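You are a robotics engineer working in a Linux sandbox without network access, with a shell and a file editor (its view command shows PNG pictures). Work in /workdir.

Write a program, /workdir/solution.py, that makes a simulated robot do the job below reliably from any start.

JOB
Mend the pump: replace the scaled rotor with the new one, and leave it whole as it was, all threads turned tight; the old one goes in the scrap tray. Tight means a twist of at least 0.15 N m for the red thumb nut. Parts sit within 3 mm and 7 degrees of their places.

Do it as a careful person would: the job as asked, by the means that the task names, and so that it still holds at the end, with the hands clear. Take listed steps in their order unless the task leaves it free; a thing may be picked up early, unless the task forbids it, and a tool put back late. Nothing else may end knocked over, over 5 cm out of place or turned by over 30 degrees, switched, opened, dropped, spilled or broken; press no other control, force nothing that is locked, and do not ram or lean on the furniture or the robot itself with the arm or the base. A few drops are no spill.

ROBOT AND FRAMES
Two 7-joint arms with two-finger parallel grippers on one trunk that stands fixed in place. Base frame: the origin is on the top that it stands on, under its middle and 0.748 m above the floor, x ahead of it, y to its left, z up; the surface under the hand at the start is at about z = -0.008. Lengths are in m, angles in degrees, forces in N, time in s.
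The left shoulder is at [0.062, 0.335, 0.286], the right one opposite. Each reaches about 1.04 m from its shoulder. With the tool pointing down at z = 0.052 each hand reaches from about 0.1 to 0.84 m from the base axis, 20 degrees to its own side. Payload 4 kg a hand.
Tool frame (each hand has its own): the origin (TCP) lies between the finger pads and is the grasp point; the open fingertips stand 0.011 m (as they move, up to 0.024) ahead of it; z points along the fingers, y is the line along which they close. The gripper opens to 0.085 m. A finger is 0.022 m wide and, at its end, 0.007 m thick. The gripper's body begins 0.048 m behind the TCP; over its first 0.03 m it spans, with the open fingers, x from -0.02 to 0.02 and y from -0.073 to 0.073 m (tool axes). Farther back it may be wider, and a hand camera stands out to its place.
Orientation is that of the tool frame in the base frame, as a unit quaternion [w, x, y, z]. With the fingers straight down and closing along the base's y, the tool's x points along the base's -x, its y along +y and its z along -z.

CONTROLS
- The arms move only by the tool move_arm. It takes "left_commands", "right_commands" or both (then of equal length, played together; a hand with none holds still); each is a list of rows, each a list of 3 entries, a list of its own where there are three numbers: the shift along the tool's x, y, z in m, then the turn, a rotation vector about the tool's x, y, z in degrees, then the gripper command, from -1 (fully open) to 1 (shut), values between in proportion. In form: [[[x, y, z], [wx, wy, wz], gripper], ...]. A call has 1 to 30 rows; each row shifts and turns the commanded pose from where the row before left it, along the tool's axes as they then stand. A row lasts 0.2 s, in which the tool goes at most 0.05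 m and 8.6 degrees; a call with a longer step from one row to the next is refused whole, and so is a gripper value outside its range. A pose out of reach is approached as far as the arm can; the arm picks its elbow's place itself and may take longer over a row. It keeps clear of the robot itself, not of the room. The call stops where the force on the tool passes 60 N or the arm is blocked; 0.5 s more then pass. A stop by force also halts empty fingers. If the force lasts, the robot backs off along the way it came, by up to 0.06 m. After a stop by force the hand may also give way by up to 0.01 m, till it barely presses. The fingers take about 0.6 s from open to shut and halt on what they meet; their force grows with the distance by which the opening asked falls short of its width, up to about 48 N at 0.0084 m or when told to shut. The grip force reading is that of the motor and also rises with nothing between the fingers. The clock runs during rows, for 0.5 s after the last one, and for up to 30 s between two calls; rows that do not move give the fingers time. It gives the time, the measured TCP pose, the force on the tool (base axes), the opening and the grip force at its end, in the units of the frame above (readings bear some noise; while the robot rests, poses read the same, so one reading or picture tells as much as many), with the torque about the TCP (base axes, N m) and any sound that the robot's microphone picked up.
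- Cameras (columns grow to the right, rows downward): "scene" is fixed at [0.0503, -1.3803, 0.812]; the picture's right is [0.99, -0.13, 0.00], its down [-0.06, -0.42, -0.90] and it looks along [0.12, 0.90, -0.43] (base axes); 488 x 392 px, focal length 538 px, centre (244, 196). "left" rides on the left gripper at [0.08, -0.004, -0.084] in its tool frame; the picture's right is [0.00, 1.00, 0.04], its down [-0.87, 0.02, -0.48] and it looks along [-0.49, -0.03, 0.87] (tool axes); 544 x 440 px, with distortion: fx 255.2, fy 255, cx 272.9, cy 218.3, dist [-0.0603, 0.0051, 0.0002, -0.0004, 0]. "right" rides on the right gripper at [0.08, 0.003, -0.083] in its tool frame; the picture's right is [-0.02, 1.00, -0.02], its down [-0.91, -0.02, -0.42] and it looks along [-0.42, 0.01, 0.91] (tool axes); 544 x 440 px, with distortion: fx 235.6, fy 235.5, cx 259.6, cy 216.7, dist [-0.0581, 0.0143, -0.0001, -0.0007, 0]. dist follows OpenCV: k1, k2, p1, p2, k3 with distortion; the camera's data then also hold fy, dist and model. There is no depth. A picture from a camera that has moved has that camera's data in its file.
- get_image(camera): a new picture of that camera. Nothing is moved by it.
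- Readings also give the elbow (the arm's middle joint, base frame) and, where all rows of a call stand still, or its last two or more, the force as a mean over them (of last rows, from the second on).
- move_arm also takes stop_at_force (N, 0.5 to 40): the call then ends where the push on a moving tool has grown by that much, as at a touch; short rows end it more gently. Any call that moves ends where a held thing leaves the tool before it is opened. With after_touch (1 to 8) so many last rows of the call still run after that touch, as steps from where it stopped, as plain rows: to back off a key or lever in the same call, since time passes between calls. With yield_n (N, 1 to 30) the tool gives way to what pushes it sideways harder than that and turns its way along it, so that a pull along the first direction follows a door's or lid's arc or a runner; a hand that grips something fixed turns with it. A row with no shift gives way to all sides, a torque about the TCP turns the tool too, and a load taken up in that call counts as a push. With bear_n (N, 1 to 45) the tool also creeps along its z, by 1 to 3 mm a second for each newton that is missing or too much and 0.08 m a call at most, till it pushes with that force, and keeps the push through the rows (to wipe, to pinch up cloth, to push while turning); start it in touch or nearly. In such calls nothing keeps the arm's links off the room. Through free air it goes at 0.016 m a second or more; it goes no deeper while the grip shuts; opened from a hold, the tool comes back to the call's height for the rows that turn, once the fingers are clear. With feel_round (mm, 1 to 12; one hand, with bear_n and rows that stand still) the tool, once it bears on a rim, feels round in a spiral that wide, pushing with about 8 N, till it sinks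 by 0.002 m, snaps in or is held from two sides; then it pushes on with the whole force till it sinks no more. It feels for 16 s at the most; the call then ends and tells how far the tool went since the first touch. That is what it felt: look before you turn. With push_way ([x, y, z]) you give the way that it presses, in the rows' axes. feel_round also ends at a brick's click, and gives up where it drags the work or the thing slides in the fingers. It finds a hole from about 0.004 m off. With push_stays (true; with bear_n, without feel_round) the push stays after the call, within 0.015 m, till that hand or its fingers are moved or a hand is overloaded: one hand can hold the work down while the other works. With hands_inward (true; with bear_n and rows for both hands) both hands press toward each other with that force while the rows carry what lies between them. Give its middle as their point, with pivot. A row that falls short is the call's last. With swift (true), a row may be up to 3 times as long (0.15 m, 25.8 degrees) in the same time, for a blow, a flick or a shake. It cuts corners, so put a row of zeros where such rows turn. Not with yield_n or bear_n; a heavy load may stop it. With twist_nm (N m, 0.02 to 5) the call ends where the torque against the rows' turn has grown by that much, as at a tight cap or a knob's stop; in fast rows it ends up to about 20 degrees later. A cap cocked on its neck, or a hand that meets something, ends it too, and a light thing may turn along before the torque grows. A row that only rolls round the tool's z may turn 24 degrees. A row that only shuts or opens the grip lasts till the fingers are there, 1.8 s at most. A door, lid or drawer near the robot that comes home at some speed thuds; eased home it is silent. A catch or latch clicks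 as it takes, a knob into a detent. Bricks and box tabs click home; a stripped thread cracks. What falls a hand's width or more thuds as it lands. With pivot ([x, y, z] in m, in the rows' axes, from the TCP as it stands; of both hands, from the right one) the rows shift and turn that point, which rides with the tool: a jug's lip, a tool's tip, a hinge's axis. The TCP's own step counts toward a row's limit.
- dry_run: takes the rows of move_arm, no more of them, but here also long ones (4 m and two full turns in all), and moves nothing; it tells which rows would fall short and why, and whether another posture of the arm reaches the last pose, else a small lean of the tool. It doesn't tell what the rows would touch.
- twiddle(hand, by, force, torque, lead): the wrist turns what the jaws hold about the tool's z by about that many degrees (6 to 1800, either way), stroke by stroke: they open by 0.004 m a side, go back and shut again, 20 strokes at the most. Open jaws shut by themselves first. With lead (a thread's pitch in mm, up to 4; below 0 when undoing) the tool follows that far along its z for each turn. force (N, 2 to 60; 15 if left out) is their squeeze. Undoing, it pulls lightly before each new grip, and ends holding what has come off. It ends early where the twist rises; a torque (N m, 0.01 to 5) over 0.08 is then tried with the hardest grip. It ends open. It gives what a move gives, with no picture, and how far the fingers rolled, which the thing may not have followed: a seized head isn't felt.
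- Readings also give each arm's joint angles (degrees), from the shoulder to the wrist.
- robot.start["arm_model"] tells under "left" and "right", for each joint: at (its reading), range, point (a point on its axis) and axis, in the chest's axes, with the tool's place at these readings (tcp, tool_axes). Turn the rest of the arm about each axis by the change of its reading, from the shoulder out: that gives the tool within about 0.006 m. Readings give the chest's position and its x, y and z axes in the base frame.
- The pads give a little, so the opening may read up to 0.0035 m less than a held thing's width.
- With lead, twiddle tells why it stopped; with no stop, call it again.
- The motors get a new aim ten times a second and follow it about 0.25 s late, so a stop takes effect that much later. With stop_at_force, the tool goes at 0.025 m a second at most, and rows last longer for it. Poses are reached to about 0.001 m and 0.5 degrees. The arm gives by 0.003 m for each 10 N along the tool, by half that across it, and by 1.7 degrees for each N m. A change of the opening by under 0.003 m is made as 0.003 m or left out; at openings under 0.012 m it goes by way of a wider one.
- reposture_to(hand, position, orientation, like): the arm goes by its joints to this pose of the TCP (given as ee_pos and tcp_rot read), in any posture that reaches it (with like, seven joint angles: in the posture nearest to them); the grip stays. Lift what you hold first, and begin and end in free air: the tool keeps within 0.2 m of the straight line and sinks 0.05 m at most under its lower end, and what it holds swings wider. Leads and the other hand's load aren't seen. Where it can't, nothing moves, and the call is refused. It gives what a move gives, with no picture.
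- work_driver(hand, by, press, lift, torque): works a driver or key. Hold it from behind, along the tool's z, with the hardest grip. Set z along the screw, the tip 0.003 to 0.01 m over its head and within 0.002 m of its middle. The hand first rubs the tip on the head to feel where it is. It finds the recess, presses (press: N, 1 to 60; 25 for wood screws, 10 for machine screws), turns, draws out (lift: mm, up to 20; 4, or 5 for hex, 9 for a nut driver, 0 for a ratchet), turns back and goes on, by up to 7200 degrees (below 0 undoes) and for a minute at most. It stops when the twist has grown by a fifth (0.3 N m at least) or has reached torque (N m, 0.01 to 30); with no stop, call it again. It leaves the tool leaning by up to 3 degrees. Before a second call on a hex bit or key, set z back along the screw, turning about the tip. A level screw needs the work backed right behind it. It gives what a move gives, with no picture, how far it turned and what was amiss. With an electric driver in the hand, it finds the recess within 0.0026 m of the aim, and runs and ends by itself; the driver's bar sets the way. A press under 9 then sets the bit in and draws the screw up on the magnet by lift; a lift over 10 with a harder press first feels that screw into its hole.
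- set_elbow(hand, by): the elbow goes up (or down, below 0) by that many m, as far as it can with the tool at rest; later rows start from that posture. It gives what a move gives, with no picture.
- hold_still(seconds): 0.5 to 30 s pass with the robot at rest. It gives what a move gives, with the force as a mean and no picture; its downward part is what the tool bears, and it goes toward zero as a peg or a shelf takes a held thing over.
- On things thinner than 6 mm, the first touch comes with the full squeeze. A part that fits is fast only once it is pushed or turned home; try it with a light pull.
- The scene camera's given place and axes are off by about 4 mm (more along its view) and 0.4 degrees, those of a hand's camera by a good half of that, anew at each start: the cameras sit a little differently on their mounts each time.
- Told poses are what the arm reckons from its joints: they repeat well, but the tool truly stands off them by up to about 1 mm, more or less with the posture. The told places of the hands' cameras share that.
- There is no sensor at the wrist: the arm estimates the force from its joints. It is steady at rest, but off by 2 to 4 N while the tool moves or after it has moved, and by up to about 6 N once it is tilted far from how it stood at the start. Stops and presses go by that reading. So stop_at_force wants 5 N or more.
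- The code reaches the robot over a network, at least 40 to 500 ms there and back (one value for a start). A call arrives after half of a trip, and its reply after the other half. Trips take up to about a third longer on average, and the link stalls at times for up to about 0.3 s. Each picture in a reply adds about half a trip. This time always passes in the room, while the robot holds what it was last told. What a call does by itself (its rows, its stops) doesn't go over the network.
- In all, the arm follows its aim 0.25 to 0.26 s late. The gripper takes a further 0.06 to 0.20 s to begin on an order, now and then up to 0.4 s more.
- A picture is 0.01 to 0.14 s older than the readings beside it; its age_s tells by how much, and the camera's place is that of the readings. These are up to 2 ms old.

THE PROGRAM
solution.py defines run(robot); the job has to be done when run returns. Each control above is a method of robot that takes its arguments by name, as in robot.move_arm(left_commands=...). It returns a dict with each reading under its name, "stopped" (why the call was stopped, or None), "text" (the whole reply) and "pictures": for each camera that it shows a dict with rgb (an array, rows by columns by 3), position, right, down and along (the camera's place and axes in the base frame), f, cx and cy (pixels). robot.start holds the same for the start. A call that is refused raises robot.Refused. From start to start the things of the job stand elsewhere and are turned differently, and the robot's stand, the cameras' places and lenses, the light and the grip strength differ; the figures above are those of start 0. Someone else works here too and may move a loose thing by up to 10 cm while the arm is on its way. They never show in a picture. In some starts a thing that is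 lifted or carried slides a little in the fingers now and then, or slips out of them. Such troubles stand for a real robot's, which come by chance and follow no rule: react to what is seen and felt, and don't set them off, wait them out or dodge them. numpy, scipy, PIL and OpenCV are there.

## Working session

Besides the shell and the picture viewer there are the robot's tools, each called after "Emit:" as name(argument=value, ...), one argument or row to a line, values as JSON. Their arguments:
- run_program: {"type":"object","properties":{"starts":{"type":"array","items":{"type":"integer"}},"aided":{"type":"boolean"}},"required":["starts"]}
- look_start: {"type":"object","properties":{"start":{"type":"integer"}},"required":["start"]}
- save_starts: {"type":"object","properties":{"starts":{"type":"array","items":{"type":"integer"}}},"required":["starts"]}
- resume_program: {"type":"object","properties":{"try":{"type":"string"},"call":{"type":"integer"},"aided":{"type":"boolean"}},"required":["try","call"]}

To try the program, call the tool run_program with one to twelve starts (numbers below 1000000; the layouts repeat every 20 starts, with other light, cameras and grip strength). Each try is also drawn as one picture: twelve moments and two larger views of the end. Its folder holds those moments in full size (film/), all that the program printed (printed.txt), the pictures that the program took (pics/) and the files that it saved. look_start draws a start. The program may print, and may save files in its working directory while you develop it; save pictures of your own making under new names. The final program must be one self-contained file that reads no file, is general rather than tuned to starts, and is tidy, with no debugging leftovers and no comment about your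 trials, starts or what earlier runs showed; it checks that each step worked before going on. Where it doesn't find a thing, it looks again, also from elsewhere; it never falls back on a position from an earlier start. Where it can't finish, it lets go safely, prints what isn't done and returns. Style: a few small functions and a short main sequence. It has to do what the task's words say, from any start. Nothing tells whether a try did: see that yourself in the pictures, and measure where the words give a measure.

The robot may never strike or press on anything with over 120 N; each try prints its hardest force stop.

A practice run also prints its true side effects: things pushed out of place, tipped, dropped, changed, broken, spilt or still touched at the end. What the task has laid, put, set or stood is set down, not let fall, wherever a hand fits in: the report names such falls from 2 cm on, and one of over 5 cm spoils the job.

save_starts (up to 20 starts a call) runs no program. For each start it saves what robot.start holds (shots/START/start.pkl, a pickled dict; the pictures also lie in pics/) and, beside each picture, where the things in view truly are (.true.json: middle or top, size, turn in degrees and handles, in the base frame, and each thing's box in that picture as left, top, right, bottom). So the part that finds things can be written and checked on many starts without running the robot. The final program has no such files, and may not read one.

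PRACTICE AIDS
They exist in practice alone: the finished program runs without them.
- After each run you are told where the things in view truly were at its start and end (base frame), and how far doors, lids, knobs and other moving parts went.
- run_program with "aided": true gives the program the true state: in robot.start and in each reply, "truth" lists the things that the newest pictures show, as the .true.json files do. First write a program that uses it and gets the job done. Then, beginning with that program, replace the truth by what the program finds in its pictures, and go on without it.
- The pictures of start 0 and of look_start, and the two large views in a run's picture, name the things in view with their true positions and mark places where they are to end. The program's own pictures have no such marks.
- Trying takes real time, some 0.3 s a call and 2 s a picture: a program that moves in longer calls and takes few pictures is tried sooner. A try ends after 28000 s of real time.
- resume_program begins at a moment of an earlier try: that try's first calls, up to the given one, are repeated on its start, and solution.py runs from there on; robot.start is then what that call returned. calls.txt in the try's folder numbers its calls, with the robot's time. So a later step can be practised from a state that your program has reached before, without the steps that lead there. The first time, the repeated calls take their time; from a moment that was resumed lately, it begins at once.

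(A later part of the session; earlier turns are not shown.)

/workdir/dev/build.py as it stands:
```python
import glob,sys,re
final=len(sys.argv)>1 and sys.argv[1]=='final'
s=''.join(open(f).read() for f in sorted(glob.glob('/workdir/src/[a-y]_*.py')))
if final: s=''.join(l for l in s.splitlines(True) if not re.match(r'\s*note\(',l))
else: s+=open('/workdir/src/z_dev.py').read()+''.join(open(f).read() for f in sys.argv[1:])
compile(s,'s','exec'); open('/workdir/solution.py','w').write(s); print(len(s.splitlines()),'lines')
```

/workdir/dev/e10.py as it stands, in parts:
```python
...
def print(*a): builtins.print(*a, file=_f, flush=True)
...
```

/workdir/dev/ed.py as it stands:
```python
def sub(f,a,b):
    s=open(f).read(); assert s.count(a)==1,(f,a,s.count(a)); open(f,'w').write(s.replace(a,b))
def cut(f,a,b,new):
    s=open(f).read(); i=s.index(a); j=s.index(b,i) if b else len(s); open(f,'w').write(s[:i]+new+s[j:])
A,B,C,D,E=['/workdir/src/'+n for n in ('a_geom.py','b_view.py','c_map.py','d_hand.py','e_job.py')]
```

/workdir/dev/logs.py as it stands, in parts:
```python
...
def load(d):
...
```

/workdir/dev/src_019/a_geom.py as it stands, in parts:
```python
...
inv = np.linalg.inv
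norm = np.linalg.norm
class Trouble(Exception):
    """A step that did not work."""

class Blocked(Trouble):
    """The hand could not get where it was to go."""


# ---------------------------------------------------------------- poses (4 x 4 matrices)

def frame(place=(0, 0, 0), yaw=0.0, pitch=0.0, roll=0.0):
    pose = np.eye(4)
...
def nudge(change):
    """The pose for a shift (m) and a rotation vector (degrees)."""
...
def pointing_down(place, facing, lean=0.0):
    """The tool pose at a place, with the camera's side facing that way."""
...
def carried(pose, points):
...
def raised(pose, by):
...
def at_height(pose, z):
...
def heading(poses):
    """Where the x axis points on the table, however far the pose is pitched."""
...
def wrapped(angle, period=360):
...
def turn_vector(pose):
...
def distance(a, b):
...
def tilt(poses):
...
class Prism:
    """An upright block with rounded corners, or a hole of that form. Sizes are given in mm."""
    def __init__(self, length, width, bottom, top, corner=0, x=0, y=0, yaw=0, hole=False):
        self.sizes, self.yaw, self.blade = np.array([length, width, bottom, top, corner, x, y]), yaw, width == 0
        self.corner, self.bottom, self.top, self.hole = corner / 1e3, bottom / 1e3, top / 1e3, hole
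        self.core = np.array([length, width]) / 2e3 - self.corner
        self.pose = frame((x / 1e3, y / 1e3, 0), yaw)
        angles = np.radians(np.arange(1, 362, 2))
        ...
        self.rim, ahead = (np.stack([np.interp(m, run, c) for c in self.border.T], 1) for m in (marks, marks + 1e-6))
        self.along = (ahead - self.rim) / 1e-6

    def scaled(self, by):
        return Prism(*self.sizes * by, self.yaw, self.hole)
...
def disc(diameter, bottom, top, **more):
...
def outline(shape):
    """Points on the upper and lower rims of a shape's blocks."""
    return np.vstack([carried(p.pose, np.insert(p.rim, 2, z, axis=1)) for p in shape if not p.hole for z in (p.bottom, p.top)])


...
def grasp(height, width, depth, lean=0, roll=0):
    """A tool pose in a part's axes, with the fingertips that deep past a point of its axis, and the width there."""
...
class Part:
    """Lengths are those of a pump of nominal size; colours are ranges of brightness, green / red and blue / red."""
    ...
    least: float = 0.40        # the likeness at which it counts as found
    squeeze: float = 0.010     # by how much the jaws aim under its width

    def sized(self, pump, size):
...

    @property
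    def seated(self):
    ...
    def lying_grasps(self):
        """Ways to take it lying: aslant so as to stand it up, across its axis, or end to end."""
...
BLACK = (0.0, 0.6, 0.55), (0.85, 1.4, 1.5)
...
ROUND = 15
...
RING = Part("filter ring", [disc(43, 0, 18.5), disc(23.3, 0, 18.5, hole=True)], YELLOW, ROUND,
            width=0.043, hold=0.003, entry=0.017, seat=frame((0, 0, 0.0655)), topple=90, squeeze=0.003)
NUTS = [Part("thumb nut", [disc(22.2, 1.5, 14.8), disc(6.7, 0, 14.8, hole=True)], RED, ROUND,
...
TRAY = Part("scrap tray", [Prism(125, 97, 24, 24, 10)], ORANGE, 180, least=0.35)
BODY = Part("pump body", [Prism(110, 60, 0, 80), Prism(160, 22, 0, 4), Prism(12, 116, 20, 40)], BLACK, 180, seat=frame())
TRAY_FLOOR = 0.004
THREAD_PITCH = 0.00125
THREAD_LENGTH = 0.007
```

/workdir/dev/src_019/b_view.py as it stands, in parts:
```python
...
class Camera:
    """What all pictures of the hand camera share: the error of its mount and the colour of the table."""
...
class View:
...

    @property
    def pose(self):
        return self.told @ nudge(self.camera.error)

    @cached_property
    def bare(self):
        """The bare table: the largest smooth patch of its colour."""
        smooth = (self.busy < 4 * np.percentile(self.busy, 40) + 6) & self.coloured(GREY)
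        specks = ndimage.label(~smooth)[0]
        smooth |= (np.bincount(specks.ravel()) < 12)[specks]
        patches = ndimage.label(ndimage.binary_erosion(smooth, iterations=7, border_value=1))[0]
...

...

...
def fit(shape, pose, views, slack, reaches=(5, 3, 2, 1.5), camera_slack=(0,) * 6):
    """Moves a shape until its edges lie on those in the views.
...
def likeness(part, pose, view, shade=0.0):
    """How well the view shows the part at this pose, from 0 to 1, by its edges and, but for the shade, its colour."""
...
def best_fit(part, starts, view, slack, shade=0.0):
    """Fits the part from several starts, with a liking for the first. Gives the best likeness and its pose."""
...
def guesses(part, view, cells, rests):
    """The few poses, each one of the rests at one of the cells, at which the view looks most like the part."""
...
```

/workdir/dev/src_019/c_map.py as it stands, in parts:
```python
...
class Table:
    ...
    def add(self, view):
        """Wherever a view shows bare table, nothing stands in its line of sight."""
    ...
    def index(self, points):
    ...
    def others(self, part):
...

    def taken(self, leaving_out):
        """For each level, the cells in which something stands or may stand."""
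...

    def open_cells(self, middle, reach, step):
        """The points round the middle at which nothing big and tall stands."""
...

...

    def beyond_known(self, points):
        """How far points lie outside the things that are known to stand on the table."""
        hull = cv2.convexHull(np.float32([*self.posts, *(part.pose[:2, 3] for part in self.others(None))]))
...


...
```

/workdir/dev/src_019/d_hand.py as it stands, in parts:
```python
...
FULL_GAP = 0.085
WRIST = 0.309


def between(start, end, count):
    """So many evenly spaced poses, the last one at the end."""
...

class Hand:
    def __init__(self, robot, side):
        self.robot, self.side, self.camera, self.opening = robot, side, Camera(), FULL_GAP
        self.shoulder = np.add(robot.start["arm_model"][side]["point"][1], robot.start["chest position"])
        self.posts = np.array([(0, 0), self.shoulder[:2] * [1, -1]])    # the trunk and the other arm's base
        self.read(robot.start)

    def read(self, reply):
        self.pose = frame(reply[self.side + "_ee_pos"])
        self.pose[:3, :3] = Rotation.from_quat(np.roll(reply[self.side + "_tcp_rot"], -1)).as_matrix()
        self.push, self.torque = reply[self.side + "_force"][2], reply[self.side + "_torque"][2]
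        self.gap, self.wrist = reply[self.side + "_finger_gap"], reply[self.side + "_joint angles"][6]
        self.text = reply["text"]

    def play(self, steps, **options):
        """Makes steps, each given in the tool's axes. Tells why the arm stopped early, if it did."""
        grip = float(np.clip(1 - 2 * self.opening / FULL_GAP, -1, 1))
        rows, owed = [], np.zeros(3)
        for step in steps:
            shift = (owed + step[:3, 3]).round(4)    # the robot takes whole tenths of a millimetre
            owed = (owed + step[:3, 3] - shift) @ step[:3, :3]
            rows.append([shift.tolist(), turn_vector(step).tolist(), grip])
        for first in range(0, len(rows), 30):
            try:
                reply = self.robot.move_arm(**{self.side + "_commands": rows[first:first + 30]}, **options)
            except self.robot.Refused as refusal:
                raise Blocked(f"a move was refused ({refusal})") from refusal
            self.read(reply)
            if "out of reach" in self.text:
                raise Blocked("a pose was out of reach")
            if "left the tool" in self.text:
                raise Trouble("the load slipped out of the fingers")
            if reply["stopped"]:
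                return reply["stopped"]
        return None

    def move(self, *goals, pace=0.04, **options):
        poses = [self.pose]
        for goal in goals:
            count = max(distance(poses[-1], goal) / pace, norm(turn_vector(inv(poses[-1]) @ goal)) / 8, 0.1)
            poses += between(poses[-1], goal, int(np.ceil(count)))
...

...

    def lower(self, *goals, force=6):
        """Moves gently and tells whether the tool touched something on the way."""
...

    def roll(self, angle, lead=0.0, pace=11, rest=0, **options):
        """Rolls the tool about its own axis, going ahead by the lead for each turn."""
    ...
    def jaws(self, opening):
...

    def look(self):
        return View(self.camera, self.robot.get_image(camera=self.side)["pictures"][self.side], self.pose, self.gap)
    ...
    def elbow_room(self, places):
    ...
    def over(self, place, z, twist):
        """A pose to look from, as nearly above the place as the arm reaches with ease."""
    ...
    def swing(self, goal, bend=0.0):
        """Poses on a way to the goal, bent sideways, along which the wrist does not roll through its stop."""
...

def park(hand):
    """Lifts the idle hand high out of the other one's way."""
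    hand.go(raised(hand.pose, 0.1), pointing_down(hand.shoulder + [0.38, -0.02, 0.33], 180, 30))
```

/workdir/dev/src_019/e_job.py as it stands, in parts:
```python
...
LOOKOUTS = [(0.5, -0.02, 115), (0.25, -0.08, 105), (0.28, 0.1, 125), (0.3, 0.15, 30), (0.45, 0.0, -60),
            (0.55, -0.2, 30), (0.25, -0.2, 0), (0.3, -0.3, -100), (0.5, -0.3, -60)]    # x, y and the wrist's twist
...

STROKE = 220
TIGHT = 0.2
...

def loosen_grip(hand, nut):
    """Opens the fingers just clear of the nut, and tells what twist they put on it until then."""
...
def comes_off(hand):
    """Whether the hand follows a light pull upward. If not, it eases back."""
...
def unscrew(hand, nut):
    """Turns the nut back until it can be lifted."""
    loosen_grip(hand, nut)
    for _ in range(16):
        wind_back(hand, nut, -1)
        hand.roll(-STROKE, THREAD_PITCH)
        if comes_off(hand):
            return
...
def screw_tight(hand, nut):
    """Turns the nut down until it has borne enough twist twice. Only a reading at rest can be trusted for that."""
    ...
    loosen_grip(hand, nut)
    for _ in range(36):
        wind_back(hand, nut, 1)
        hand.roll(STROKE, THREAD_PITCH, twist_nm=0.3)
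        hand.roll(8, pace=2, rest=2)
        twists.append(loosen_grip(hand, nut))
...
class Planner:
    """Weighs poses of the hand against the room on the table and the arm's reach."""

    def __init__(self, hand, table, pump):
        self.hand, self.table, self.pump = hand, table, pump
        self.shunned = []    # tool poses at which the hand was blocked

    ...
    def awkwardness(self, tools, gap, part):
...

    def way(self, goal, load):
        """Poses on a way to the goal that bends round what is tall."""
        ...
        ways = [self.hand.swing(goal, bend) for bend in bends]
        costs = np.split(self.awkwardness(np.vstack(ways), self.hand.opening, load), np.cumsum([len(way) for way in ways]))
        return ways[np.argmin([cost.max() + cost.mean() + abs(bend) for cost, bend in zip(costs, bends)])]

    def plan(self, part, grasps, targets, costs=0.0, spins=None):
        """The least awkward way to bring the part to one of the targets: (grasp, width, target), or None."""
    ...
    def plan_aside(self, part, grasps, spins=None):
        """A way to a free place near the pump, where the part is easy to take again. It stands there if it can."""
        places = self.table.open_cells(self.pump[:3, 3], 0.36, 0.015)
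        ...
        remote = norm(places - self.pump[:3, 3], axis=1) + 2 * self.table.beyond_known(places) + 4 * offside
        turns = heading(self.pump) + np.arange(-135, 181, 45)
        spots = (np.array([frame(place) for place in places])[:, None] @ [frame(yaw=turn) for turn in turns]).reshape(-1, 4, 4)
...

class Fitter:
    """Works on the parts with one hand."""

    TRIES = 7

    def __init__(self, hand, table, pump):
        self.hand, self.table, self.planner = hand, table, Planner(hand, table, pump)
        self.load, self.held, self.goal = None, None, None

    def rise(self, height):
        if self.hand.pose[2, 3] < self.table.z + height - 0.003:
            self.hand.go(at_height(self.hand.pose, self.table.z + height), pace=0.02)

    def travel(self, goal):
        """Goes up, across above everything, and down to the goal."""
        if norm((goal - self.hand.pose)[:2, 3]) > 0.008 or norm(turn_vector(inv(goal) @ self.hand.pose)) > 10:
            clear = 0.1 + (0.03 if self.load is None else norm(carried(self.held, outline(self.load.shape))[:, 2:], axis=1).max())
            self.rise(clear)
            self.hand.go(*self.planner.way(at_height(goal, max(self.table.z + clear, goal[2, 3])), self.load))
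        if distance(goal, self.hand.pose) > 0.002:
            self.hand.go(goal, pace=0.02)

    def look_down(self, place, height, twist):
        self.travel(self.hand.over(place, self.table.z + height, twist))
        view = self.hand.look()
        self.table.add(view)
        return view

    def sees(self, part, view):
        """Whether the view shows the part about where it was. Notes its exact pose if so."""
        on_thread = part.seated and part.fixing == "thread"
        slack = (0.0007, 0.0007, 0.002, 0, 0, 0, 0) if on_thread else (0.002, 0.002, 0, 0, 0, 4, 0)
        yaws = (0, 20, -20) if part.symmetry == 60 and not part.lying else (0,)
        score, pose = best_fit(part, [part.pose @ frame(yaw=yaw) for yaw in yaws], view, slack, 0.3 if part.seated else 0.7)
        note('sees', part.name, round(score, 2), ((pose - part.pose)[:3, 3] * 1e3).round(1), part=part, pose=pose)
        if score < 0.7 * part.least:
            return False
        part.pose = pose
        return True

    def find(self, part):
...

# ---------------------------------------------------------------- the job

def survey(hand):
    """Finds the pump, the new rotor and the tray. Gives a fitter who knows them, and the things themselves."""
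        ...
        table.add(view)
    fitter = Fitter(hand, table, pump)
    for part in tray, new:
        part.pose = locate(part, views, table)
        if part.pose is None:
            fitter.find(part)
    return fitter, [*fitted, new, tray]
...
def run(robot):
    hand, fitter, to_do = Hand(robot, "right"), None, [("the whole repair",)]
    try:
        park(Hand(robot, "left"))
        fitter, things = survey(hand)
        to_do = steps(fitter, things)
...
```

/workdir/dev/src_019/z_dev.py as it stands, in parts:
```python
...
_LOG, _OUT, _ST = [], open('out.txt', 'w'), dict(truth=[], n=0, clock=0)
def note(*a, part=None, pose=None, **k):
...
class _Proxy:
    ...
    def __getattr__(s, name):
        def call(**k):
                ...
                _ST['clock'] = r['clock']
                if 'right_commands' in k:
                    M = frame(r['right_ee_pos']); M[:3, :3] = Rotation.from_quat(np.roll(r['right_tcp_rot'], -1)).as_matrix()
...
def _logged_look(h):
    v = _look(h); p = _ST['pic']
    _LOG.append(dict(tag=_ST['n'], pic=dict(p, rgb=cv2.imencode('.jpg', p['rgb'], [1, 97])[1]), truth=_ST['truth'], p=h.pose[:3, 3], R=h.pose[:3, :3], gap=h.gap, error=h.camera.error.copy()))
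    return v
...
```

```bash
cd /workdir && python - <<'EOF'
import re,glob,numpy as np
for f in sorted(glob.glob('/workdir/runs/019*/out.txt')):
    for l in open(f):
        m=re.match(r'#(\d+) hold (\D+) (\S+) \[(.*?)\] (\S+) ERR \[([^\]]*?)\] yaw (\S+) tilt (\S+)',l)
        if m:
            d=np.array(m[4].split(),float); e=np.array(m[6].split(),float)
            if (abs(d).max()>1.6 or abs(e).max()>1.8 or 2<abs(float(m[8]))<60) and float(m[3])>.08: print(f.split('/')[-2],re.sub(' +',' ',l.strip()))
EOF
PYTHONPATH=dev python - <<'EOF'
from ed import *
sub(A,'''class Blocked(Trouble):
    """The hand could not get where it was to go."""
''','''class Blocked(Trouble):
    """The hand could not get where it was to go."""


class Astray(Trouble):
    """A part lies where the hand cannot see or reach it."""
''')
cut(A,'''    @property
    def seated(self):''','''    @property
    def lying''','''    @property
    def thread(self):
        return THREAD_LENGTH if self.fixing == "thread" else 0.0

    @property
    def seated(self):
        return (self.seat is not None and tilt(self.pose) < 4
                and (np.abs(self.pose - self.seat)[:3, 3] < [0.004, 0.004, 0.004 + self.thread]).all())

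''')
sub(A,'''    squeeze: float = 0.010     # by how much the jaws aim under its width
''','''    soft: bool = False         # it is held lightly, so as to stay round
''')
sub(A,'''    @property
    def thread(self):''','''    @property
    def squeeze(self):
        """By how much the jaws aim under its width."""
        return 0.003 if self.soft else 0.010

    @property
    def thread(self):''')
sub(A,'hold=0.003, entry=0.017, seat=frame((0, 0, 0.0655)), topple=90, squeeze=0.003)','hold=0.006, entry=0.017, seat=frame((0, 0, 0.0655)), topple=90, soft=True)')
sub(A,'''BODY = Part("pump body", [Prism(110, 60, 0, 80), Prism(160, 22, 0, 4), Prism(12, 116, 20, 40)], BLACK, 180, seat=frame())''',
'''BODY = Part("pump body", [Prism(110, 60, 0, 59), Prism(160, 22, 0, 8), Prism(12, 116, 20, 40),
                          disc(8, 59, 79, x=38), disc(8, 59, 79, x=-38)], BLACK, 180, seat=frame())''')

cut(C,'''    def taken(self''','''    def open_cells''','''    def footprint(self, points):
        hull = cv2.convexHull(np.int32(np.c_[self.index(points)[::-1]]))
        return cv2.fillConvexPoly(np.zeros(self.cells.shape[:2]), hull, 1) > 0

    def taken(self, leaving_out):
        """For each level, the cells in which something stands or may stand."""
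        unknown = np.logical_and.accumulate(self.votes < 2)
        known = np.zeros_like(unknown)
        for part in self.others(None):
            for block in part.shape:
                points = carried(part.pose, block.corners)
                below = self.LEVELS < points[:, 2].max() - self.z - 0.004
                known[below] |= self.footprint(points) & (part is not leaving_out)
                if block is part.shape[0]:
                    unknown[~below] &= ndimage.distance_transform_edt(~self.footprint(points)) * self.CELL > 0.03
        for post in self.posts:
            known |= norm(self.cells[..., :2] - post, axis=2) < 0.055
        return known | unknown

''')
sub(A,'''        self.along = (ahead - self.rim) / 1e-6
''','''        self.along = (ahead - self.rim) / 1e-6
        self.corners = carried(self.pose, np.vstack([np.insert(self.rim, 2, z, axis=1) for z in (self.bottom, self.top)]))
''')
sub(A,'''    return np.vstack([carried(p.pose, np.insert(p.rim, 2, z, axis=1)) for p in shape if not p.hole for z in (p.bottom, p.top)])''',
'''    return np.vstack([prism.corners for prism in shape if not prism.hole])''')
cut(C,'''
    def beyond_known''',None,'''

def locate(part, views, table, rests, give=(0.0005, 0, 0)):
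    """Where at least two of the views show the part in one of these rests, give or take some height and tilt. Or None."""
    cells = table.open_cells((0.4, 0), 0.55, 0.0025 if part.symmetry < 180 else 0.004)
    found = []
    for rest in rests:
        yaws = range(0, 360, 12) if tilt(rest) else range(0, part.symmetry, {ROUND: ROUND, 60: 10, 180: 6}[part.symmetry])
        hits = [best_fit(part, [guess], view, (0.004, 0.004, 0, *give[1:], 6, 0))
                for view in views for guess in guesses(part, view, cells, [frame(yaw=yaw) @ rest for yaw in yaws])]
        found += [fit(part.shape, pose, views, (0.008, 0.008, *give, 6, 0), (8, 5, 3, 2, 1.5))
                  for score, pose in hits if score > 0.7 * part.least]
    found = [pose for pose in found if all(distance(pose, twin.pose) > 0.015 for twin in table.others(part) if twin.name == part.name)]
    scores = [sorted(likeness(part, pose, view) for view in views)[-2] for pose in found]
    note('locate', part.name, [(round(float(a), 2), q[:3, 3].round(3), round(tilt(q))) for a, q in sorted(zip(scores, found), key=lambda x: -x[0])[:2]], found=list(zip(scores, found)))
    return found[np.argmax(scores)] if max(scores, default=0) > part.least else None
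''')

cut(D,'''class Hand:''','''    def lower(self''','''class Hand:
    def __init__(self, robot, side):
        self.robot, self.side, self.camera, self.opening = robot, side, Camera(), FULL_GAP
        self.shoulder = np.add(robot.start["arm_model"][side]["point"][1], robot.start["chest position"])
        self.posts = np.array([(0, 0), self.shoulder[:2] * [1, -1]])    # the trunk and the other arm's base
        self.load, self.held = None, None                                # a part, and its pose in the tool's axes
        self.contorted = False
        self.read(robot.start)

    def read(self, reply):
        self.pose = frame(reply[self.side + "_ee_pos"])
        self.pose[:3, :3] = Rotation.from_quat(np.roll(reply[self.side + "_tcp_rot"], -1)).as_matrix()
        self.push, self.torque = reply[self.side + "_force"][2], reply[self.side + "_torque"][2]
        self.gap, self.text = reply[self.side + "_finger_gap"], reply["text"]
        *_, wrist_bend, self.wrist = reply[self.side + "_joint angles"]
        self.contorted |= wrist_bend < 0 or "out of reach" in self.text

    def order(self, control, **arguments):
        """Calls a control of the robot. Tells why the arm stopped early, if it did."""
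        try:
            reply = control(**arguments)
        except self.robot.Refused as refusal:
            raise Blocked(f"a move was refused ({refusal})") from refusal
        self.read(reply)
        if "out of reach" in self.text:
            raise Blocked("a pose was out of reach")
        return reply["stopped"]

    def play(self, steps, **options):
        """Makes steps, each given in the tool's axes. Tells why the arm stopped early, if it did."""
        grip = float(np.clip(1 - 2 * self.opening / FULL_GAP, -1, 1))
        rows, owed = [], np.zeros(3)
        for step in steps:
            shift = (owed + step[:3, 3]).round(4)    # the robot takes whole tenths of a millimetre
            owed = (owed + step[:3, 3] - shift) @ step[:3, :3]
            rows.append([shift.tolist(), turn_vector(step).tolist(), grip])
        for first in range(0, len(rows), 30):
            if stopped := self.order(self.robot.move_arm, **{self.side + "_commands": rows[first:first + 30]}, **options):
                return stopped
        return None

    def move(self, *goals, pace=0.04, **options):
        poses, gap = [self.pose], self.gap
        for goal in goals:
            count = max(distance(poses[-1], goal) / pace, norm(turn_vector(inv(poses[-1]) @ goal)) / 8, 0.1)
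            poses += between(poses[-1], goal, int(np.ceil(count)))
        stopped = self.play([inv(a) @ b for a, b in zip(poses, poses[1:])] + [frame()] * 2, **options)
        if self.load and self.gap < gap - 0.003:
            raise Trouble(f"the {self.load.name} slipped out of the fingers")
        return stopped

    def go(self, *goals, **options):
        """A move that must not be stopped."""
        stopped = self.move(*goals, **options)
        if "left the tool" in self.text and not self.load:    # the robot takes what it has pressed on for a load
            stopped = self.move(goals[-1], **options)
        if stopped:
            raise Blocked(stopped)

''')
cut(D,'''

def park(hand):''',None,'')
sub(D,'''    def look(self):''','''    def park(self):
        """Lifts the hand high out of the other one's way, and gives the arm its plain posture back."""
        with suppress(Blocked):
            self.go(at_height(self.pose, max(0.36, self.pose[2, 3])))
        place = pointing_down(self.shoulder + [0.38, 0, 0.33], 0, -30)
        self.order(self.robot.reposture_to, hand=self.side, position=place[:3, 3].tolist(), like=[0, 0, 0, 50, 0, 100, 0],
                   orientation=np.roll(Rotation.from_matrix(place[:3, :3]).as_quat(), 1).tolist())
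        self.contorted = False

    def look(self):''')

cut(E,'STROKE = 220','def loosen_grip','''STROKE = 90     # in a wider stroke the fingers would rub on the cover's boss
TIGHT = 0.2


def wind_back(hand, nut, way):
    """Rolls the open hand back for a new stroke that way (1 tightens) and grips the nut again."""
    stopped = hand.roll(wrapped(heading(hand.pose) - heading(nut.seat), 180) - way * STROKE / 2)
    if stopped or norm((hand.pose - nut.pose)[:2, 3]) > 0.0035:
        raise Trouble("the hand got off the middle of a thumb nut")
    hand.jaws(nut.width - nut.squeeze)


''')
sub(E,'''    for _ in range(16):
        wind_back(hand, nut, -1)
        hand.roll(-STROKE, THREAD_PITCH)
        if comes_off(hand):''','''    for stroke in range(45):
        wind_back(hand, nut, -1)
        hand.roll(-STROKE, THREAD_PITCH)
        if stroke % 3 == 2 and comes_off(hand):''')
sub(E,'''    for _ in range(36):
        wind_back(hand, nut, 1)
        hand.roll(STROKE, THREAD_PITCH, twist_nm=0.3)
        hand.roll(8, pace=2, rest=2)''','''    for _ in range(60):
        wind_back(hand, nut, 1)
        hand.roll(STROKE - 8, THREAD_PITCH, twist_nm=0.3)
        hand.roll(8, pace=2, rest=2)''')
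sub(D,'pace=11, rest','pace=11.5, rest')
sub(E,'''    def __init__(self, hand, table, pump):
        self.hand, self.table, self.pump = hand, table, pump
        self.shunned''','''    def __init__(self, hand, worker, table, pump):
        self.hand, self.worker, self.table, self.pump = hand, worker, table, pump
        self.shunned''')
cut(E,'''        """A way to a free place''','''        turns = heading''','''        """A way to a free place near the pump that is handy for the working hand. The part stands there if it can."""
        places = self.table.open_cells(self.pump[:3, 3], 0.36, 0.015)
        offside = np.abs(norm((places - self.worker.shoulder)[:, :2], axis=1) - 0.47) - 0.12
        offside = np.maximum(offside, 0.08 - self.worker.elbow_room(places)).clip(0)
        remote = norm(places - self.pump[:3, 3], axis=1) + 8 * offside
''')
cut(E,'''class Fitter:''','''# ---------------------------------------------------------------- the job''','''class Fitter:
    """Works on the parts with one hand. The mate, with the other hand, only fetches what has gone astray."""

    TRIES = 8

    def __init__(self, planner, mate=None):
        self.hand, self.table, self.planner, self.mate = planner.hand, planner.table, planner, mate
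        self.goal = None    # the tool pose of the latest taking or putting

    def rise(self, height):
        if self.hand.pose[2, 3] < self.table.z + height - 0.003:
            self.hand.go(at_height(self.hand.pose, self.table.z + height), pace=0.02)

    def travel(self, goal):
        """Goes up, across above everything, and down to the goal."""
        hand = self.hand
        if norm((goal - hand.pose)[:2, 3]) > 0.008 or norm(turn_vector(inv(goal) @ hand.pose)) > 10:
            clear = 0.1 + (np.abs(carried(hand.held, outline(hand.load.shape))[:, 2]).max() if hand.load else 0.03)
            self.rise(clear)
            hand.go(*self.planner.way(at_height(goal, max(self.table.z + clear, goal[2, 3]))))
        if distance(goal, hand.pose) > 0.002:
            hand.go(goal, pace=0.02)

    def limber_up(self):
        if self.hand.contorted:
            with suppress(Blocked):
                self.hand.park()

    def look_down(self, place, height, twist):
        self.limber_up()
        self.travel(self.hand.over(place, self.table.z + height, twist))
        view = self.hand.look()
        self.table.add(view)
        return view

    def sees(self, part, view, lifts=(0,)):
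        """Whether the view shows the part about where it was, or that much higher. Notes its exact pose if so."""
        slack = (0.0007, 0.0007, 0.002, 0, 0, 0, 0) if part.seated and part.thread else (0.002, 0.002, 0, 0, 0, 4, 0)
        yaws = (0, 20, -20) if part.symmetry == 60 and not part.lying else (0,)
        starts = [part.pose @ frame((0, 0, lift), yaw) for lift in lifts for yaw in yaws]
        score, pose = best_fit(part, starts, view, slack, 0.3 if part.seated else 0.7)
        note('sees', part.name, round(score, 2), ((pose - part.pose)[:3, 3] * 1e3).round(1), part=part, pose=pose)
        if score < 0.7 * part.least:
            return False
        part.pose = pose
        return True

    def find(self, part):
        """Looks for a part where it was, then in and on its seat, and then searches for it."""
        last = part.pose
        if self.sees(part, self.look_down(last[:3, 3], 0.17, 0)):
            return
        if part.seat is not None and norm((last - part.seat)[:2, 3]) < 0.06:
            part.pose = part.seat
            if self.sees(part, self.look_down(part.seat[:3, 3], 0.17, 0), (0, part.thread, part.entry)):
                return
        part.pose = last
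        self.search(part, last[:2, 3])

    def search(self, part, near):
        """Looks for a part round about a place, also on top of other things, and then all over the table."""
        views = [self.look_down(near, 0.26, twist) for twist in (-110, 0, 110)]
        rests = [part.rest(lying) for lying in {False, part.topple > 0}]
        perches = [raised(rest, level) for rest in rests for level in (0.012, 0.036, 0.06, 0.084)]
        pose = locate(part, views, self.table, rests)
        if pose is None:
            pose = locate(part, views, self.table, perches, (0.012, 12, 12))
        for x, y, twist in np.multiply(LOOKOUTS, [1, 1, 1] if self.hand.side == "right" else [1, -1, -1]):
            if pose is None:
                views.append(self.look_down((x, y), 0.28, twist))
                pose = locate(part, views[-3:], self.table, rests)
        if pose is None:
            raise Astray(f"the {part.name} was not found")
        part.pose = pose

    def reach_for(self, part, pose, width):
        """Brings the open fingers round the part, watching on the way that it stays where it was."""
        hand, planned = self.hand, part.pose
        self.limber_up()
        hand.opening, self.goal = min(FULL_GAP, width + 0.018), part.pose @ pose
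        for height in 0.075, 0.028:
            self.travel(raised(part.pose @ pose, height))
            if not self.sees(part, hand.look()) or norm((part.pose - planned) * [0.03, 0.03, 0.03, 1]) > 0.008:
                raise Trouble(f"the {part.name} is not where it was")
        if hand.lower(raised(part.pose @ pose, 0.02), part.pose @ pose, force=8):
            raise Blocked(f"the fingers met something beside the {part.name}")

    def grip(self, part, width):
        hand = self.hand
        hand.jaws(max(0.0, width - part.squeeze))
        if abs(hand.gap - width) > 0.0045:
            hand.jaws(width + 0.018)
            raise Trouble(f"the fingers missed the {part.name}")
        hand.load, hand.held = part, inv(hand.pose) @ part.pose

    def sees_load(self, slack=(0.0007, 0.0005, 0.003, 0, 1, 1, 0), slides=(0, -0.005, 0.005, -0.01, 0.01, 0.015, 0.02)):
        """Whether the load shows between the fingers, if slid by that much. Notes how it lies there if so."""
        hand, part = self.hand, self.hand.load
        score, pose = best_fit(part, [raised(hand.pose @ hand.held, slide) for slide in slides], hand.look(), slack, 0.8)
        note('hold', part.name, round(score, 2), ((inv(hand.pose) @ pose - hand.held)[:3, 3] * 1e3).round(1), round(tilt(pose), 1), part=part, pose=pose)
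        if score < 0.4 * part.least:
            return False
        hand.held = inv(hand.pose) @ pose
        return True

    def take(self, part, pose, width):
        self.reach_for(part, pose, width)
        self.grip(part, width)
        self.sees_load((0.001, 0.001, 0, 0, 0, 2, 0), (0,))
        if part.seated and part.thread:
            unscrew(self.hand, part)
        self.hand.go(raised(self.hand.pose, part.entry if part.seated else 0.012), pace=0.005)

    def settle(self, target, entry):
        """Lowers the load till it bears, feeling for the way in if need be. Tells whether it got down to the target."""
        hand, goal = self.hand, target @ inv(self.hand.held)
        touched = hand.lower(raised(goal, entry + 0.006)) or hand.lower(raised(goal, entry + 0.002), raised(goal, -0.008))
        note('put', hand.load.name, touched, ((hand.pose - goal)[:3, 3] * 1e3).round(1))
        if entry and hand.pose[2, 3] > goal[2, 3] + 0.004:
            hand.play([frame()] * 5, bear_n=8, feel_round=3)
            touched = hand.lower(raised(hand.pose, 0.004), at_height(hand.pose, goal[2, 3] - 0.008))
            note('FELT', hand.load.name, touched, ((hand.pose - goal)[:3, 3] * 1e3).round(1))
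        if hand.load.soft:    # it may have slid up in the light grip, so that the fingertips touch first
            return self.sees_load() and (hand.pose @ hand.held - target)[2, 3] < (0.012 if entry else 0.019)
        return touched and hand.pose[2, 3] < goal[2, 3] + 0.004

    def put(self, target, entry=0.0):
        """Sets the load down at the target, lets go and sees that it stays there."""
        hand, part, self.goal = self.hand, self.hand.load, target @ inv(self.hand.held)
        self.travel(raised(self.goal, entry + 0.018))
        if not self.sees_load():
            raise Trouble(f"the {part.name} is not in the fingers as it was")
        if not self.settle(target, entry):
            raise Blocked(f"the {part.name} did not come to rest in its place")
        part.pose, hand.load = frame((hand.pose @ hand.held - target)[:3, 3] * [1, 1, 0]) @ target, None
        hand.jaws(hand.gap + 0.016)
        hand.go(raised(hand.pose, 0.05), pace=0.015)
        if not self.sees(part, hand.look()):
            raise Trouble(f"the {part.name} did not stay in its place")

    def carry(self, part, plan, entry=0.0):
        if plan is None:
            raise Astray(f"the arm cannot reach with the {part.name}")
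        pose, width, target = plan
        if not self.hand.load:
            self.take(part, pose, width)
        self.put(target, entry)

    def free_hand(self):
        """Lifts the hand, and sets down in a free place what it still holds. What it has lost must lie below it."""
        hand, part = self.hand, self.hand.load
        self.rise(0.15)
        if part and (self.sees_load() or hand.gap > hand.opening + 0.004):
            part.pose = hand.pose @ hand.held
            self.carry(part, self.planner.plan_aside(part, [(inv(hand.held), hand.gap)], spins=1))
            self.rise(0.15)
        elif part:
            part.pose, hand.load = frame((*(hand.pose @ hand.held)[:2, 3], self.table.z), heading(hand.pose @ hand.held)), None
        hand.jaws(FULL_GAP)

    def withdraw(self):
        """Leaves the hand empty and clear of everything."""
        for _ in range(self.TRIES):
            with suppress(Trouble):
                self.free_hand()
                return self.hand.park()
        print(f"The {self.hand.side} hand could not be withdrawn.")

    def fetch(self, part):
        try:
            self.find(part)
            self.set_aside(part)
        finally:
            self.withdraw()

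    def recover(self, part, trouble):
        """Frees the hand and finds the part anew. A place at which the hand was blocked is not tried again."""
        if isinstance(trouble, Blocked) and self.goal is not None and norm((self.goal - part.seat)[:2, 3]) > 0.01:
            self.planner.shunned.append(self.goal)
        self.free_hand()
        if isinstance(trouble, Astray):
            self.hand.park()
            self.mate.fetch(part)
        self.find(part)

    def persist(self, step, part, *more):
        """Tries a step again and again where it fails."""
        self.planner.shunned.clear()
        troubles = []
        while len(troubles) < self.TRIES:
            try:
                if troubles:
                    self.recover(part, troubles[-1])
                return step(part, *more)
            except Trouble as trouble:
                note('TROUBLE', trouble)
                troubles.append(trouble)
        raise troubles[-1]

    # ------------------------------------------------------------ the steps of the job

    def set_aside(self, part):
        grasps = part.lying_grasps() if part.lying else part.grasps(not part.seated)
        self.carry(part, self.planner.plan_aside(part, grasps, 1 if part.seated else None))

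    def bring(self, part, planning, entry=0.0):
        """Carries the part as planned, by way of better places while no single grip will do."""
        for _ in range(3):
            if (plan := planning()) is not None:
                break
            self.set_aside(part)
        self.carry(part, plan, entry)

    def scrap(self, part, tray):
        def planning():
            grasps = part.lying_grasps() if part.lying else part.grasps(not part.seated)
            spots = np.array([tray.pose @ frame((0, 0, TRAY_FLOOR), yaw) for yaw in range(0, 360, 15)])
            return self.planner.plan(part, grasps, spots @ part.rest(part.lying), spins=1 if part.seated else None)

        def scrapped():
            self.find(tray)
            middle = carried(inv(tray.pose) @ part.pose, outline(part.shape)).mean(0)
            return (np.abs(middle[:2]) < tray.shape[0].core).all()

        if not scrapped():
            self.bring(part, planning)
            if not scrapped():
                raise Trouble(f"the {part.name} is not in the {tray.name}")

    def put_in(self, part):
        def planning():
            seats = raised(part.seat, part.thread) @ part.spins
            turned = 1 - np.eye(len(seats))
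            return None if tilt(part.pose) > 0.5 else self.planner.plan(part, part.grasps(False), seats, 20 * turned)

        if not part.seated:
            self.bring(part, planning, part.entry)
        if not part.seated:
            raise Trouble(f"the {part.name} is not in its seat")

    def put_on(self, part, base):
        """Puts a part on the middle of another one, which has some play in its own seat."""
        if not part.seated:
            self.travel(raised(part.seat @ part.grasps(False)[0][0], 0.045))
            if not self.sees(base, self.hand.look()):
                raise Trouble(f"the {base.name} is not in its seat")
            part.seat[:2, 3] = base.pose[:2, 3]
        self.put_in(part)

    def screw_on(self, nut):
        self.put_in(nut)
        self.hand.opening = nut.width + 0.012
        self.travel(frame(nut.pose[:3, 3], heading(nut.seat)) @ nut.grasps(False)[0][0])
        screw_tight(self.hand, nut)
        self.hand.go(raised(self.hand.pose, 0.05), pace=0.015)
        nut.pose = nut.seat
        if not self.sees(nut, self.hand.look()) or distance(nut.pose, nut.seat) > 0.003:
            raise Trouble("a thumb nut is not down on the cover")

    def snap_on(self, part):
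        """Puts the part on and presses on its top, harder and harder, until it snaps home."""
        self.put_in(part)
        hand = self.hand
        pose, hand.opening = grasp(part.shape[0].top, 0.02, 0)
        home = part.seat @ pose
        self.travel(raised(home, 0.025))
        hand.lower(raised(home, -0.01))
        for _ in range(16):
            if "snap" in hand.text or hand.push > 50:
                break
            hand.play([frame((0, 0, 0.003)), frame(), frame()])
        snapped = "snap" in hand.text or hand.pose[2, 3] < home[2, 3]
        part.pose = raised(part.seat, 0 if snapped else (hand.pose - home)[2, 3])
        note('pressed', snapped, hand.push, ((hand.pose - home)[:3, 3] * 1e3).round(1))
        hand.go(raised(hand.pose, 0.08), pace=0.015)
        if not (snapped and self.sees(part, hand.look())):
            raise Trouble(f"the {part.name} did not snap on")


''')
sub(E,'def way(self, goal, load):','def way(self, goal):')
sub(E,'''        costs = np.split(self.awkwardness(np.vstack(ways), self.hand.opening, load), np.cumsum([len(way) for way in ways]))
''','''        costs = self.awkwardness(np.vstack(ways), self.hand.opening, self.hand.load)
        costs = np.split(costs, np.cumsum([len(way) for way in ways]))
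''')
sub(E,'def survey(hand):','def survey(hand, other):')
sub(E,'''    fitter = Fitter(hand, table, pump)
    for part in tray, new:
        part.pose = locate(part, views, table)
        if part.pose is None:
            fitter.find(part)''','''    fitter = Fitter(Planner(hand, hand, table, pump), Fitter(Planner(other, hand, table, pump)))
    for part in tray, new:
        part.pose = locate(part, views, table, [frame()])
        if part.pose is None:
            fitter.search(part, pump[:2, 3])''')
sub(E,'''    hand, fitter, to_do = Hand(robot, "right"), None, [("the whole repair",)]
    try:
        park(Hand(robot, "left"))
        fitter, things = survey(hand)''','''    hand, other = Hand(robot, "right"), Hand(robot, "left")
    fitter, to_do = None, [("the whole repair",)]
    try:
        other.park()
        fitter, things = survey(hand, other)''')
EOF
grep -n "turned = " -A2 src/e_job.py; grep -n "def plan(" -A16 src/e_job.py | grep -n rolling
```

```text
019_start0 #138 hold thumb nut 0.38 [ 0.2 -0. 2.3] 0.5 ERR [-0.6 0.1 -0.4] yaw -5 tilt 1
019_start0 #216 hold thumb nut 0.44 [ 0.3 -0.3 2.4] 0.3 ERR [-1. -0.8 -2. ] yaw -5 tilt 0
019_start0 #254 hold scaled rotor 0.28 [-0.3 -0. -2. ] 0.2 ERR [-1. 0.9 1.8] yaw 0 tilt 1
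019_start0 #482 hold filter ring 0.47 [ 0.5 0.1 -8.9] 1.9 ERR [-1.1 -0.5 0.2] yaw -3 tilt 4
019_start0 #489 hold filter ring 0.09 [ 0.1 0.2 -0.1] 0.2 ERR [ 0.7 -2.3 133.3] yaw -6 tilt 0
019_start1 #153 hold thumb nut 0.35 [0.1 0.1 1.7] 0.0 ERR [-0.1 0.6 0.7] yaw -5 tilt 1
019_start1 #237 hold thumb nut 0.33 [ 0.2 -0.2 2.2] 0.6 ERR [0.2 0. 0.2] yaw -1 tilt 1
019_start1 #275 hold scaled rotor 0.17 [ 0.1 -0.6 -3.8] 0.1 ERR [ 0.9 -0.3 4.2] yaw 2 tilt 0
019_start2 #148 hold thumb nut 0.32 [0.2 0.3 2.6] 0.4 ERR [ 0.2 0.2 -1.3] yaw 4 tilt 0
019_start2 #253 hold scaled rotor 0.26 [-0.4 -0.2 -1.8] 0.2 ERR [1. 0.5 1.8] yaw -1 tilt 1
019_start2 #522 hold filter ring 0.3 [-0.1 0.2 -4.7] 0.0 ERR [-0.9 -0.2 -0.7] yaw 5 tilt 1
019_start3 #237 hold scaled rotor 0.28 [-0.6 0.4 0.4] 0.2 ERR [-0.8 -0.6 -1.8] yaw 1 tilt 4
019_start4 #121 hold thumb nut 0.39 [ 0. -0.1 0. ] 0.0 ERR [0.3 2.1 0.2] yaw 0 tilt 0
019_start4 #387 hold thumb nut 0.45 [-0. 0.1 -0.1] 0.4 ERR [-0.2 1.9 -0.3] yaw -7 tilt 0
019_start6 #132 hold thumb nut 0.39 [0.4 0.2 3.3] 0.2 ERR [-0.9 -1.2 -1. ] yaw -0 tilt 0
019_start7 #130 hold thumb nut 0.32 [0.2 0.2 2.3] 0.5 ERR [ 0.7 -0.5 -0.8] yaw -4 tilt 0
019_start7 #207 hold thumb nut 0.45 [0.2 0.4 1.8] 0.2 ERR [ 0.4 -0. -0.7] yaw -3 tilt 0
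019_start7 #245 hold scaled rotor 0.4 [-0.4 -0.3 -2.4] 0.1 ERR [1.2 0.6 1.8] yaw 0 tilt 1
019_start8 #216 hold thumb nut 0.4 [0.1 0.3 1.7] 0.2 ERR [-1. -0.5 -0. ] yaw -7 tilt 0
019_start9 #230 hold scaled rotor 0.37 [-0.5 0.1 -2.7] 0.2 ERR [0.8 1. 2.3] yaw -0 tilt 0
019_start9 #267 hold new rotor 0.18 [ 1.6 0.1 -0.3] 0.4 ERR [ 0.1 -0. 2.4] yaw -7 tilt 1
407:            turned = 1 - np.eye(len(seats))
408-            return None if tilt(part.pose) > 0.5 else self.planner.plan(part, part.grasps(False), seats, 20 * turned)
409-
8:146-            rolling = np.abs(self.hand.twist(takes)[:, None] - self.hand.twist(puts)) + np.abs(self.hand.twist(puts)) / 3
9:147-            total = awkward[:len(takes), None] + awkward[len(takes):] + costs + rolling / 1500
```

```bash
cd /workdir && PYTHONPATH=dev python - <<'EOF'
from ed import *
sub(E,"return touched and hand.pose[2, 3] < goal[2, 3] + 0.004","return touched and hand.pose[2, 3] < goal[2, 3] + (0.004 if entry else 0.007)")
Z='/workdir/src/z_dev.py'
cut(Z,"                if 'right_commands' in k:","            return r\n","""                S = k.get('hand') or ('left' if 'left_commands' in k else 'right')
                M = frame(r[S + '_ee_pos']); M[:3, :3] = Rotation.from_quat(np.roll(r[S + '_tcp_rot'], -1)).as_matrix()
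                if r['stopped'] or S not in _ST or 'feel_round' in k or 'hand' in k or 'out of reach' in r['text']: _ST[S] = M
                else:
                    for row in k[S + '_commands']: _ST[S] = _ST[S] @ nudge(np.r_[row[0], row[1]])
                ex = [l[:230] for l in r['text'].split('\\n') if l and not l.startswith(('left_', 'right_', 'chest', 'clock', 'right joints', 'left joints', 'head pan', 'stops so')) and 'mean' not in l]
                print('    .%d' % _ST['n'], r['clock'], len(k.get(S + '_commands', [])), *(['LEFT'] if S == 'left' else []), *['%s=%s' % i for i in k.items() if 'commands' not in i[0] and i[0] not in ('position', 'orientation')], np.array(r[S + '_ee_pos']), 'lag', ((M - _ST[S])[:3, 3] * 1e3).round(1), 'f', np.array(r[S + '_force']), 'tz', r[S + '_torque'][2], 'gap', r[S + '_finger_gap'], 'q', np.round(r[S + '_joint angles']).astype(int), *(['!!'] + ex if ex else []), file=_OUT, flush=True)
""")
sub(Z,"_LOG.append(dict(tag","_LOG.append(dict(side=h.side, tag")
EOF
cat > dev/e20.py <<'EOF'

def _run(robot):
    h=Hand(robot,'right'); o=Hand(robot,'left')
    o.park(); h.park(); note('parked', h.pose[:3,3])
    h.go(*h.swing(h.over((0.3,0.1),0.17,0)))
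    h.park()
    o.go(*o.swing(o.over((0.3,0.1),0.17,0))); o.look(); o.park()
EOF
python dev/build.py dev/e20.py
```

```text
1230 lines
```

Emit:
resume_program(
  try="019_start9",
  call=316,
)

```text
start 9: the program ran to its end; ended at 595 s after 2 calls; force stops 0; side effects: none; picture: runs/020_start9/film.png
truly, at the start (base frame, m): new rotor middle [0.329, 0.073, 0.022], turned 34.0 degrees; pump strainer middle [0.243, 0.189, 0.069], turned -85.0 degrees; scrap tray top [0.302, -0.119, -0.001], turned -114.0 degrees; pump leaflet middle [0.593, 0.079, 0.12], turned -64.0 degrees; scrap tray middle [0.302, -0.119, 0.007], turned -114.0 degrees; black stand middle [0.524, -0.144, 0.007], turned 177.0 degrees; rotor stand middle [0.16, 0.43, 0.007], turned -159.0 degrees
truly, at the end (base frame, m): new rotor middle [0.244, 0.189, 0.04], turned 96.0 degrees; pump cover middle [0.244, 0.19, 0.068], turned -85.0 degrees; filter ring middle [0.123, 0.128, 0.005], turned -130.0 degrees; red thumb nut middle [0.395, -0.002, 0.003], turned 69.0 degrees; red thumb nut middle [-0.012, 0.173, 0.003], turned 117.0 degrees; pump strainer middle [0.198, -0.006, 0.017], turned -129.0 degrees; scaled rotor middle [0.298, -0.118, 0.026], turned -113.0 degrees; scrap tray top [0.302, -0.12, -0.001], turned -114.0 degrees; rotor stand middle [0.16, 0.43, 0.007], turned -159.0 degrees; scrap tray middle [0.302, -0.12, 0.007], turned -114.0 degrees
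CRASH Blocked('a move was refused (it found no way there; nothing moved)')
```

```bash
cd /workdir && sed -E 's/ +/ /g; s/lag \[[^]]*\] f \[[^]]*\]//' runs/020*/out.txt | cut -c1-260
```

```text
 .1 594.3 3 LEFT [0.4421 0.3146 0.6155]  tz 0.28 gap 0.0851 q [ -57 -5 -50 58 -7 95 -176]
#1 CRASH Traceback (most recent call last):
 File "solution.py", line 573, in order
 reply = control(**arguments)
 File "solution.py", line 1198, in call
 r = getattr(s.r, name)(**k); _ST['n'] += 1
 ~~~~~~~~~~~~^^
Refused: it found no way there; nothing moved

The above exception was the direct cause of the following exception:

Traceback (most recent call last):
 File "solution.py", line 1220, in run
 try: _run(_Proxy(robot))
 ~~~~^^^^^^^^^^^^^^^
 File "solution.py", line 1227, in _run
 o.park(); h.park(); note('parked', h.pose[:3,3])
 ~~~~~~^^
 File "solution.py", line 630, in park
 self.order(self.robot.reposture_to, hand=self.side, position=place[:3, 3].tolist(), like=[0, 0, 0, 50, 0, 100, 0],
 ~~~~~~~~~~^^^^^^^^^^^^^^^^^^^^^^^^^^^^^^^^^^^^^^^^^^^^^^^^^^^^^^^^^^^^^^^^^^^^^^^^^^^^^^^^^^^^^^^^^^^^^^^^^^^^^^^^
 File "solution.py", line 575, in order
 raise Blocked(f"a move was refused ({refusal})") from refusal
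<run_path>.Blocked: a move was refused (it found no way there; nothing moved)
 
#1 END clock 594.3 cpu 0 pics 0 
```

```bash
cd /workdir && cat > dev/e20.py <<'EOF'

def rp(h,place,like):
    try: h.order(h.robot.reposture_to, hand=h.side, position=place[:3, 3].tolist(), orientation=np.roll(Rotation.from_matrix(place[:3, :3]).as_quat(), 1).tolist(), **(dict(like=like) if like else {})); return True
    except Blocked as e: note(h.side, place[:3,3], like, e)
def _run(robot):
    h=Hand(robot,'right'); o=Hand(robot,'left')
    for x in o,h:
        with suppress(Blocked): x.go(at_height(x.pose, max(0.36, x.pose[2, 3])))
        for off,lean,like in (([.5,0,.33],-35,[0,15,0,40,0,90,0]),([.45,0,.2],-15,[0,15,0,60,0,90,0]),([.45,0,.1],0,[0,20,0,75,0,85,0])):
            if rp(x,pointing_down(x.shoulder+off,0,lean),like): break
        else:
            p=x.over((.35,0),.36,0); rp(x,p,[float(heading(p)),20,0,75,0,85,0]) or rp(x,p,None)
EOF
python dev/build.py dev/e20.py
```

```text
1235 lines
```

Emit:
resume_program(
  try="019_start9",
  call=316,
)

```text
start 9: the program ran to its end; ended at 611 s after 8 calls; force stops 0; side effects: none; picture: runs/021_start9/film.png
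truly, at the start (base frame, m): new rotor middle [0.329, 0.073, 0.022], turned 34.0 degrees; pump strainer middle [0.243, 0.189, 0.069], turned -85.0 degrees; scrap tray top [0.302, -0.119, -0.001], turned -114.0 degrees; pump leaflet middle [0.593, 0.079, 0.12], turned -64.0 degrees; scrap tray middle [0.302, -0.119, 0.007], turned -114.0 degrees; black stand middle [0.524, -0.144, 0.007], turned 177.0 degrees; rotor stand middle [0.16, 0.43, 0.007], turned -159.0 degrees
truly, at the end (base frame, m): pump cover middle [0.244, 0.19, 0.068], turned -85.0 degrees; filter ring middle [0.123, 0.128, 0.005], turned -130.0 degrees; red thumb nut middle [0.395, -0.002, 0.003], turned 69.0 degrees; red thumb nut middle [-0.012, 0.173, 0.003], turned 117.0 degrees; pump strainer middle [0.198, -0.006, 0.017], turned -129.0 degrees; scaled rotor middle [0.298, -0.118, 0.026], turned -113.0 degrees; scrap tray top [0.302, -0.12, -0.001], turned -114.0 degrees
```

```bash
cd /workdir && sed -E 's/ +/ /g; s/lag \[[^]]*\] f \[[^]]*\]//' runs/021*/out.txt | cut -c1-260
```

```text
 .1 594.3 3 LEFT [0.4421 0.3146 0.6155]  tz 0.28 gap 0.0851 q [ -57 -5 -50 58 -7 95 -176]
#1 left [0.5622 0.3349 0.6159] [0, 15, 0, 40, 0, 90, 0] a move was refused (it found no way there; nothing moved) 
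#1 left [0.5122 0.3349 0.4859] [0, 15, 0, 60, 0, 90, 0] a move was refused (it found no way there; nothing moved) 
#1 left [0.5122 0.3349 0.3859] [0, 20, 0, 75, 0, 85, 0] a move was refused (it found no way there; nothing moved) 
#1 left [0.35 0. 0.36] [-49.32552172122546, 20, 0, 75, 0, 85, 0] a move was refused (it found no way there; nothing moved) 
#1 left [0.35 0. 0.36] None a move was refused (it found no way there; nothing moved) 
 .2 595.8 8 [0.0757 0.1858 0.1575]  tz -0.24 gap 0.0851 q [ 114 41 44 86 150 -65 -175] !! right hand out of reach, approached as far as the arm can: row 1 (row 1: the arm would meet the other arm; short by 0.028 m and 0.0 degrees)
 .3 610.6 0 hand=right like=[0, 15, 0, 40, 0, 90, 0] [ 0.564 -0.3337 0.6158]  tz -0.15 gap 0.0851 q [-4 8 -4 50 0 87 0]
#3 END clock 610.6 cpu 0 pics 0 
```

```bash
cd /workdir && PYTHONPATH=dev python - <<'EOF'
from ed import *
cut(D,'''    def park(self):''','''    def look(self):''','''    def park(self):
        """Lifts the hand high out of the other one's way. A contorted arm gets its plain posture back."""
        place = pointing_down(self.shoulder + [0.46, 0, 0.33], 0, -33)
        with suppress(Blocked):
            self.go(at_height(self.pose, max(0.36, self.pose[2, 3])))
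            if not self.contorted:
                self.go(*self.swing(place))
        if self.contorted:
            self.order(self.robot.reposture_to, hand=self.side, position=place[:3, 3].tolist(), like=PLAIN_POSTURE,
                       orientation=np.roll(Rotation.from_matrix(place[:3, :3]).as_quat(), 1).tolist())
            self.contorted = False

''')
sub(D,'WRIST = 0.309\n','WRIST = 0.309\nPLAIN_POSTURE = [0, 10, 0, 50, 0, 90, 0]\n')
EOF
python dev/build.py
```

```text
1227 lines
```

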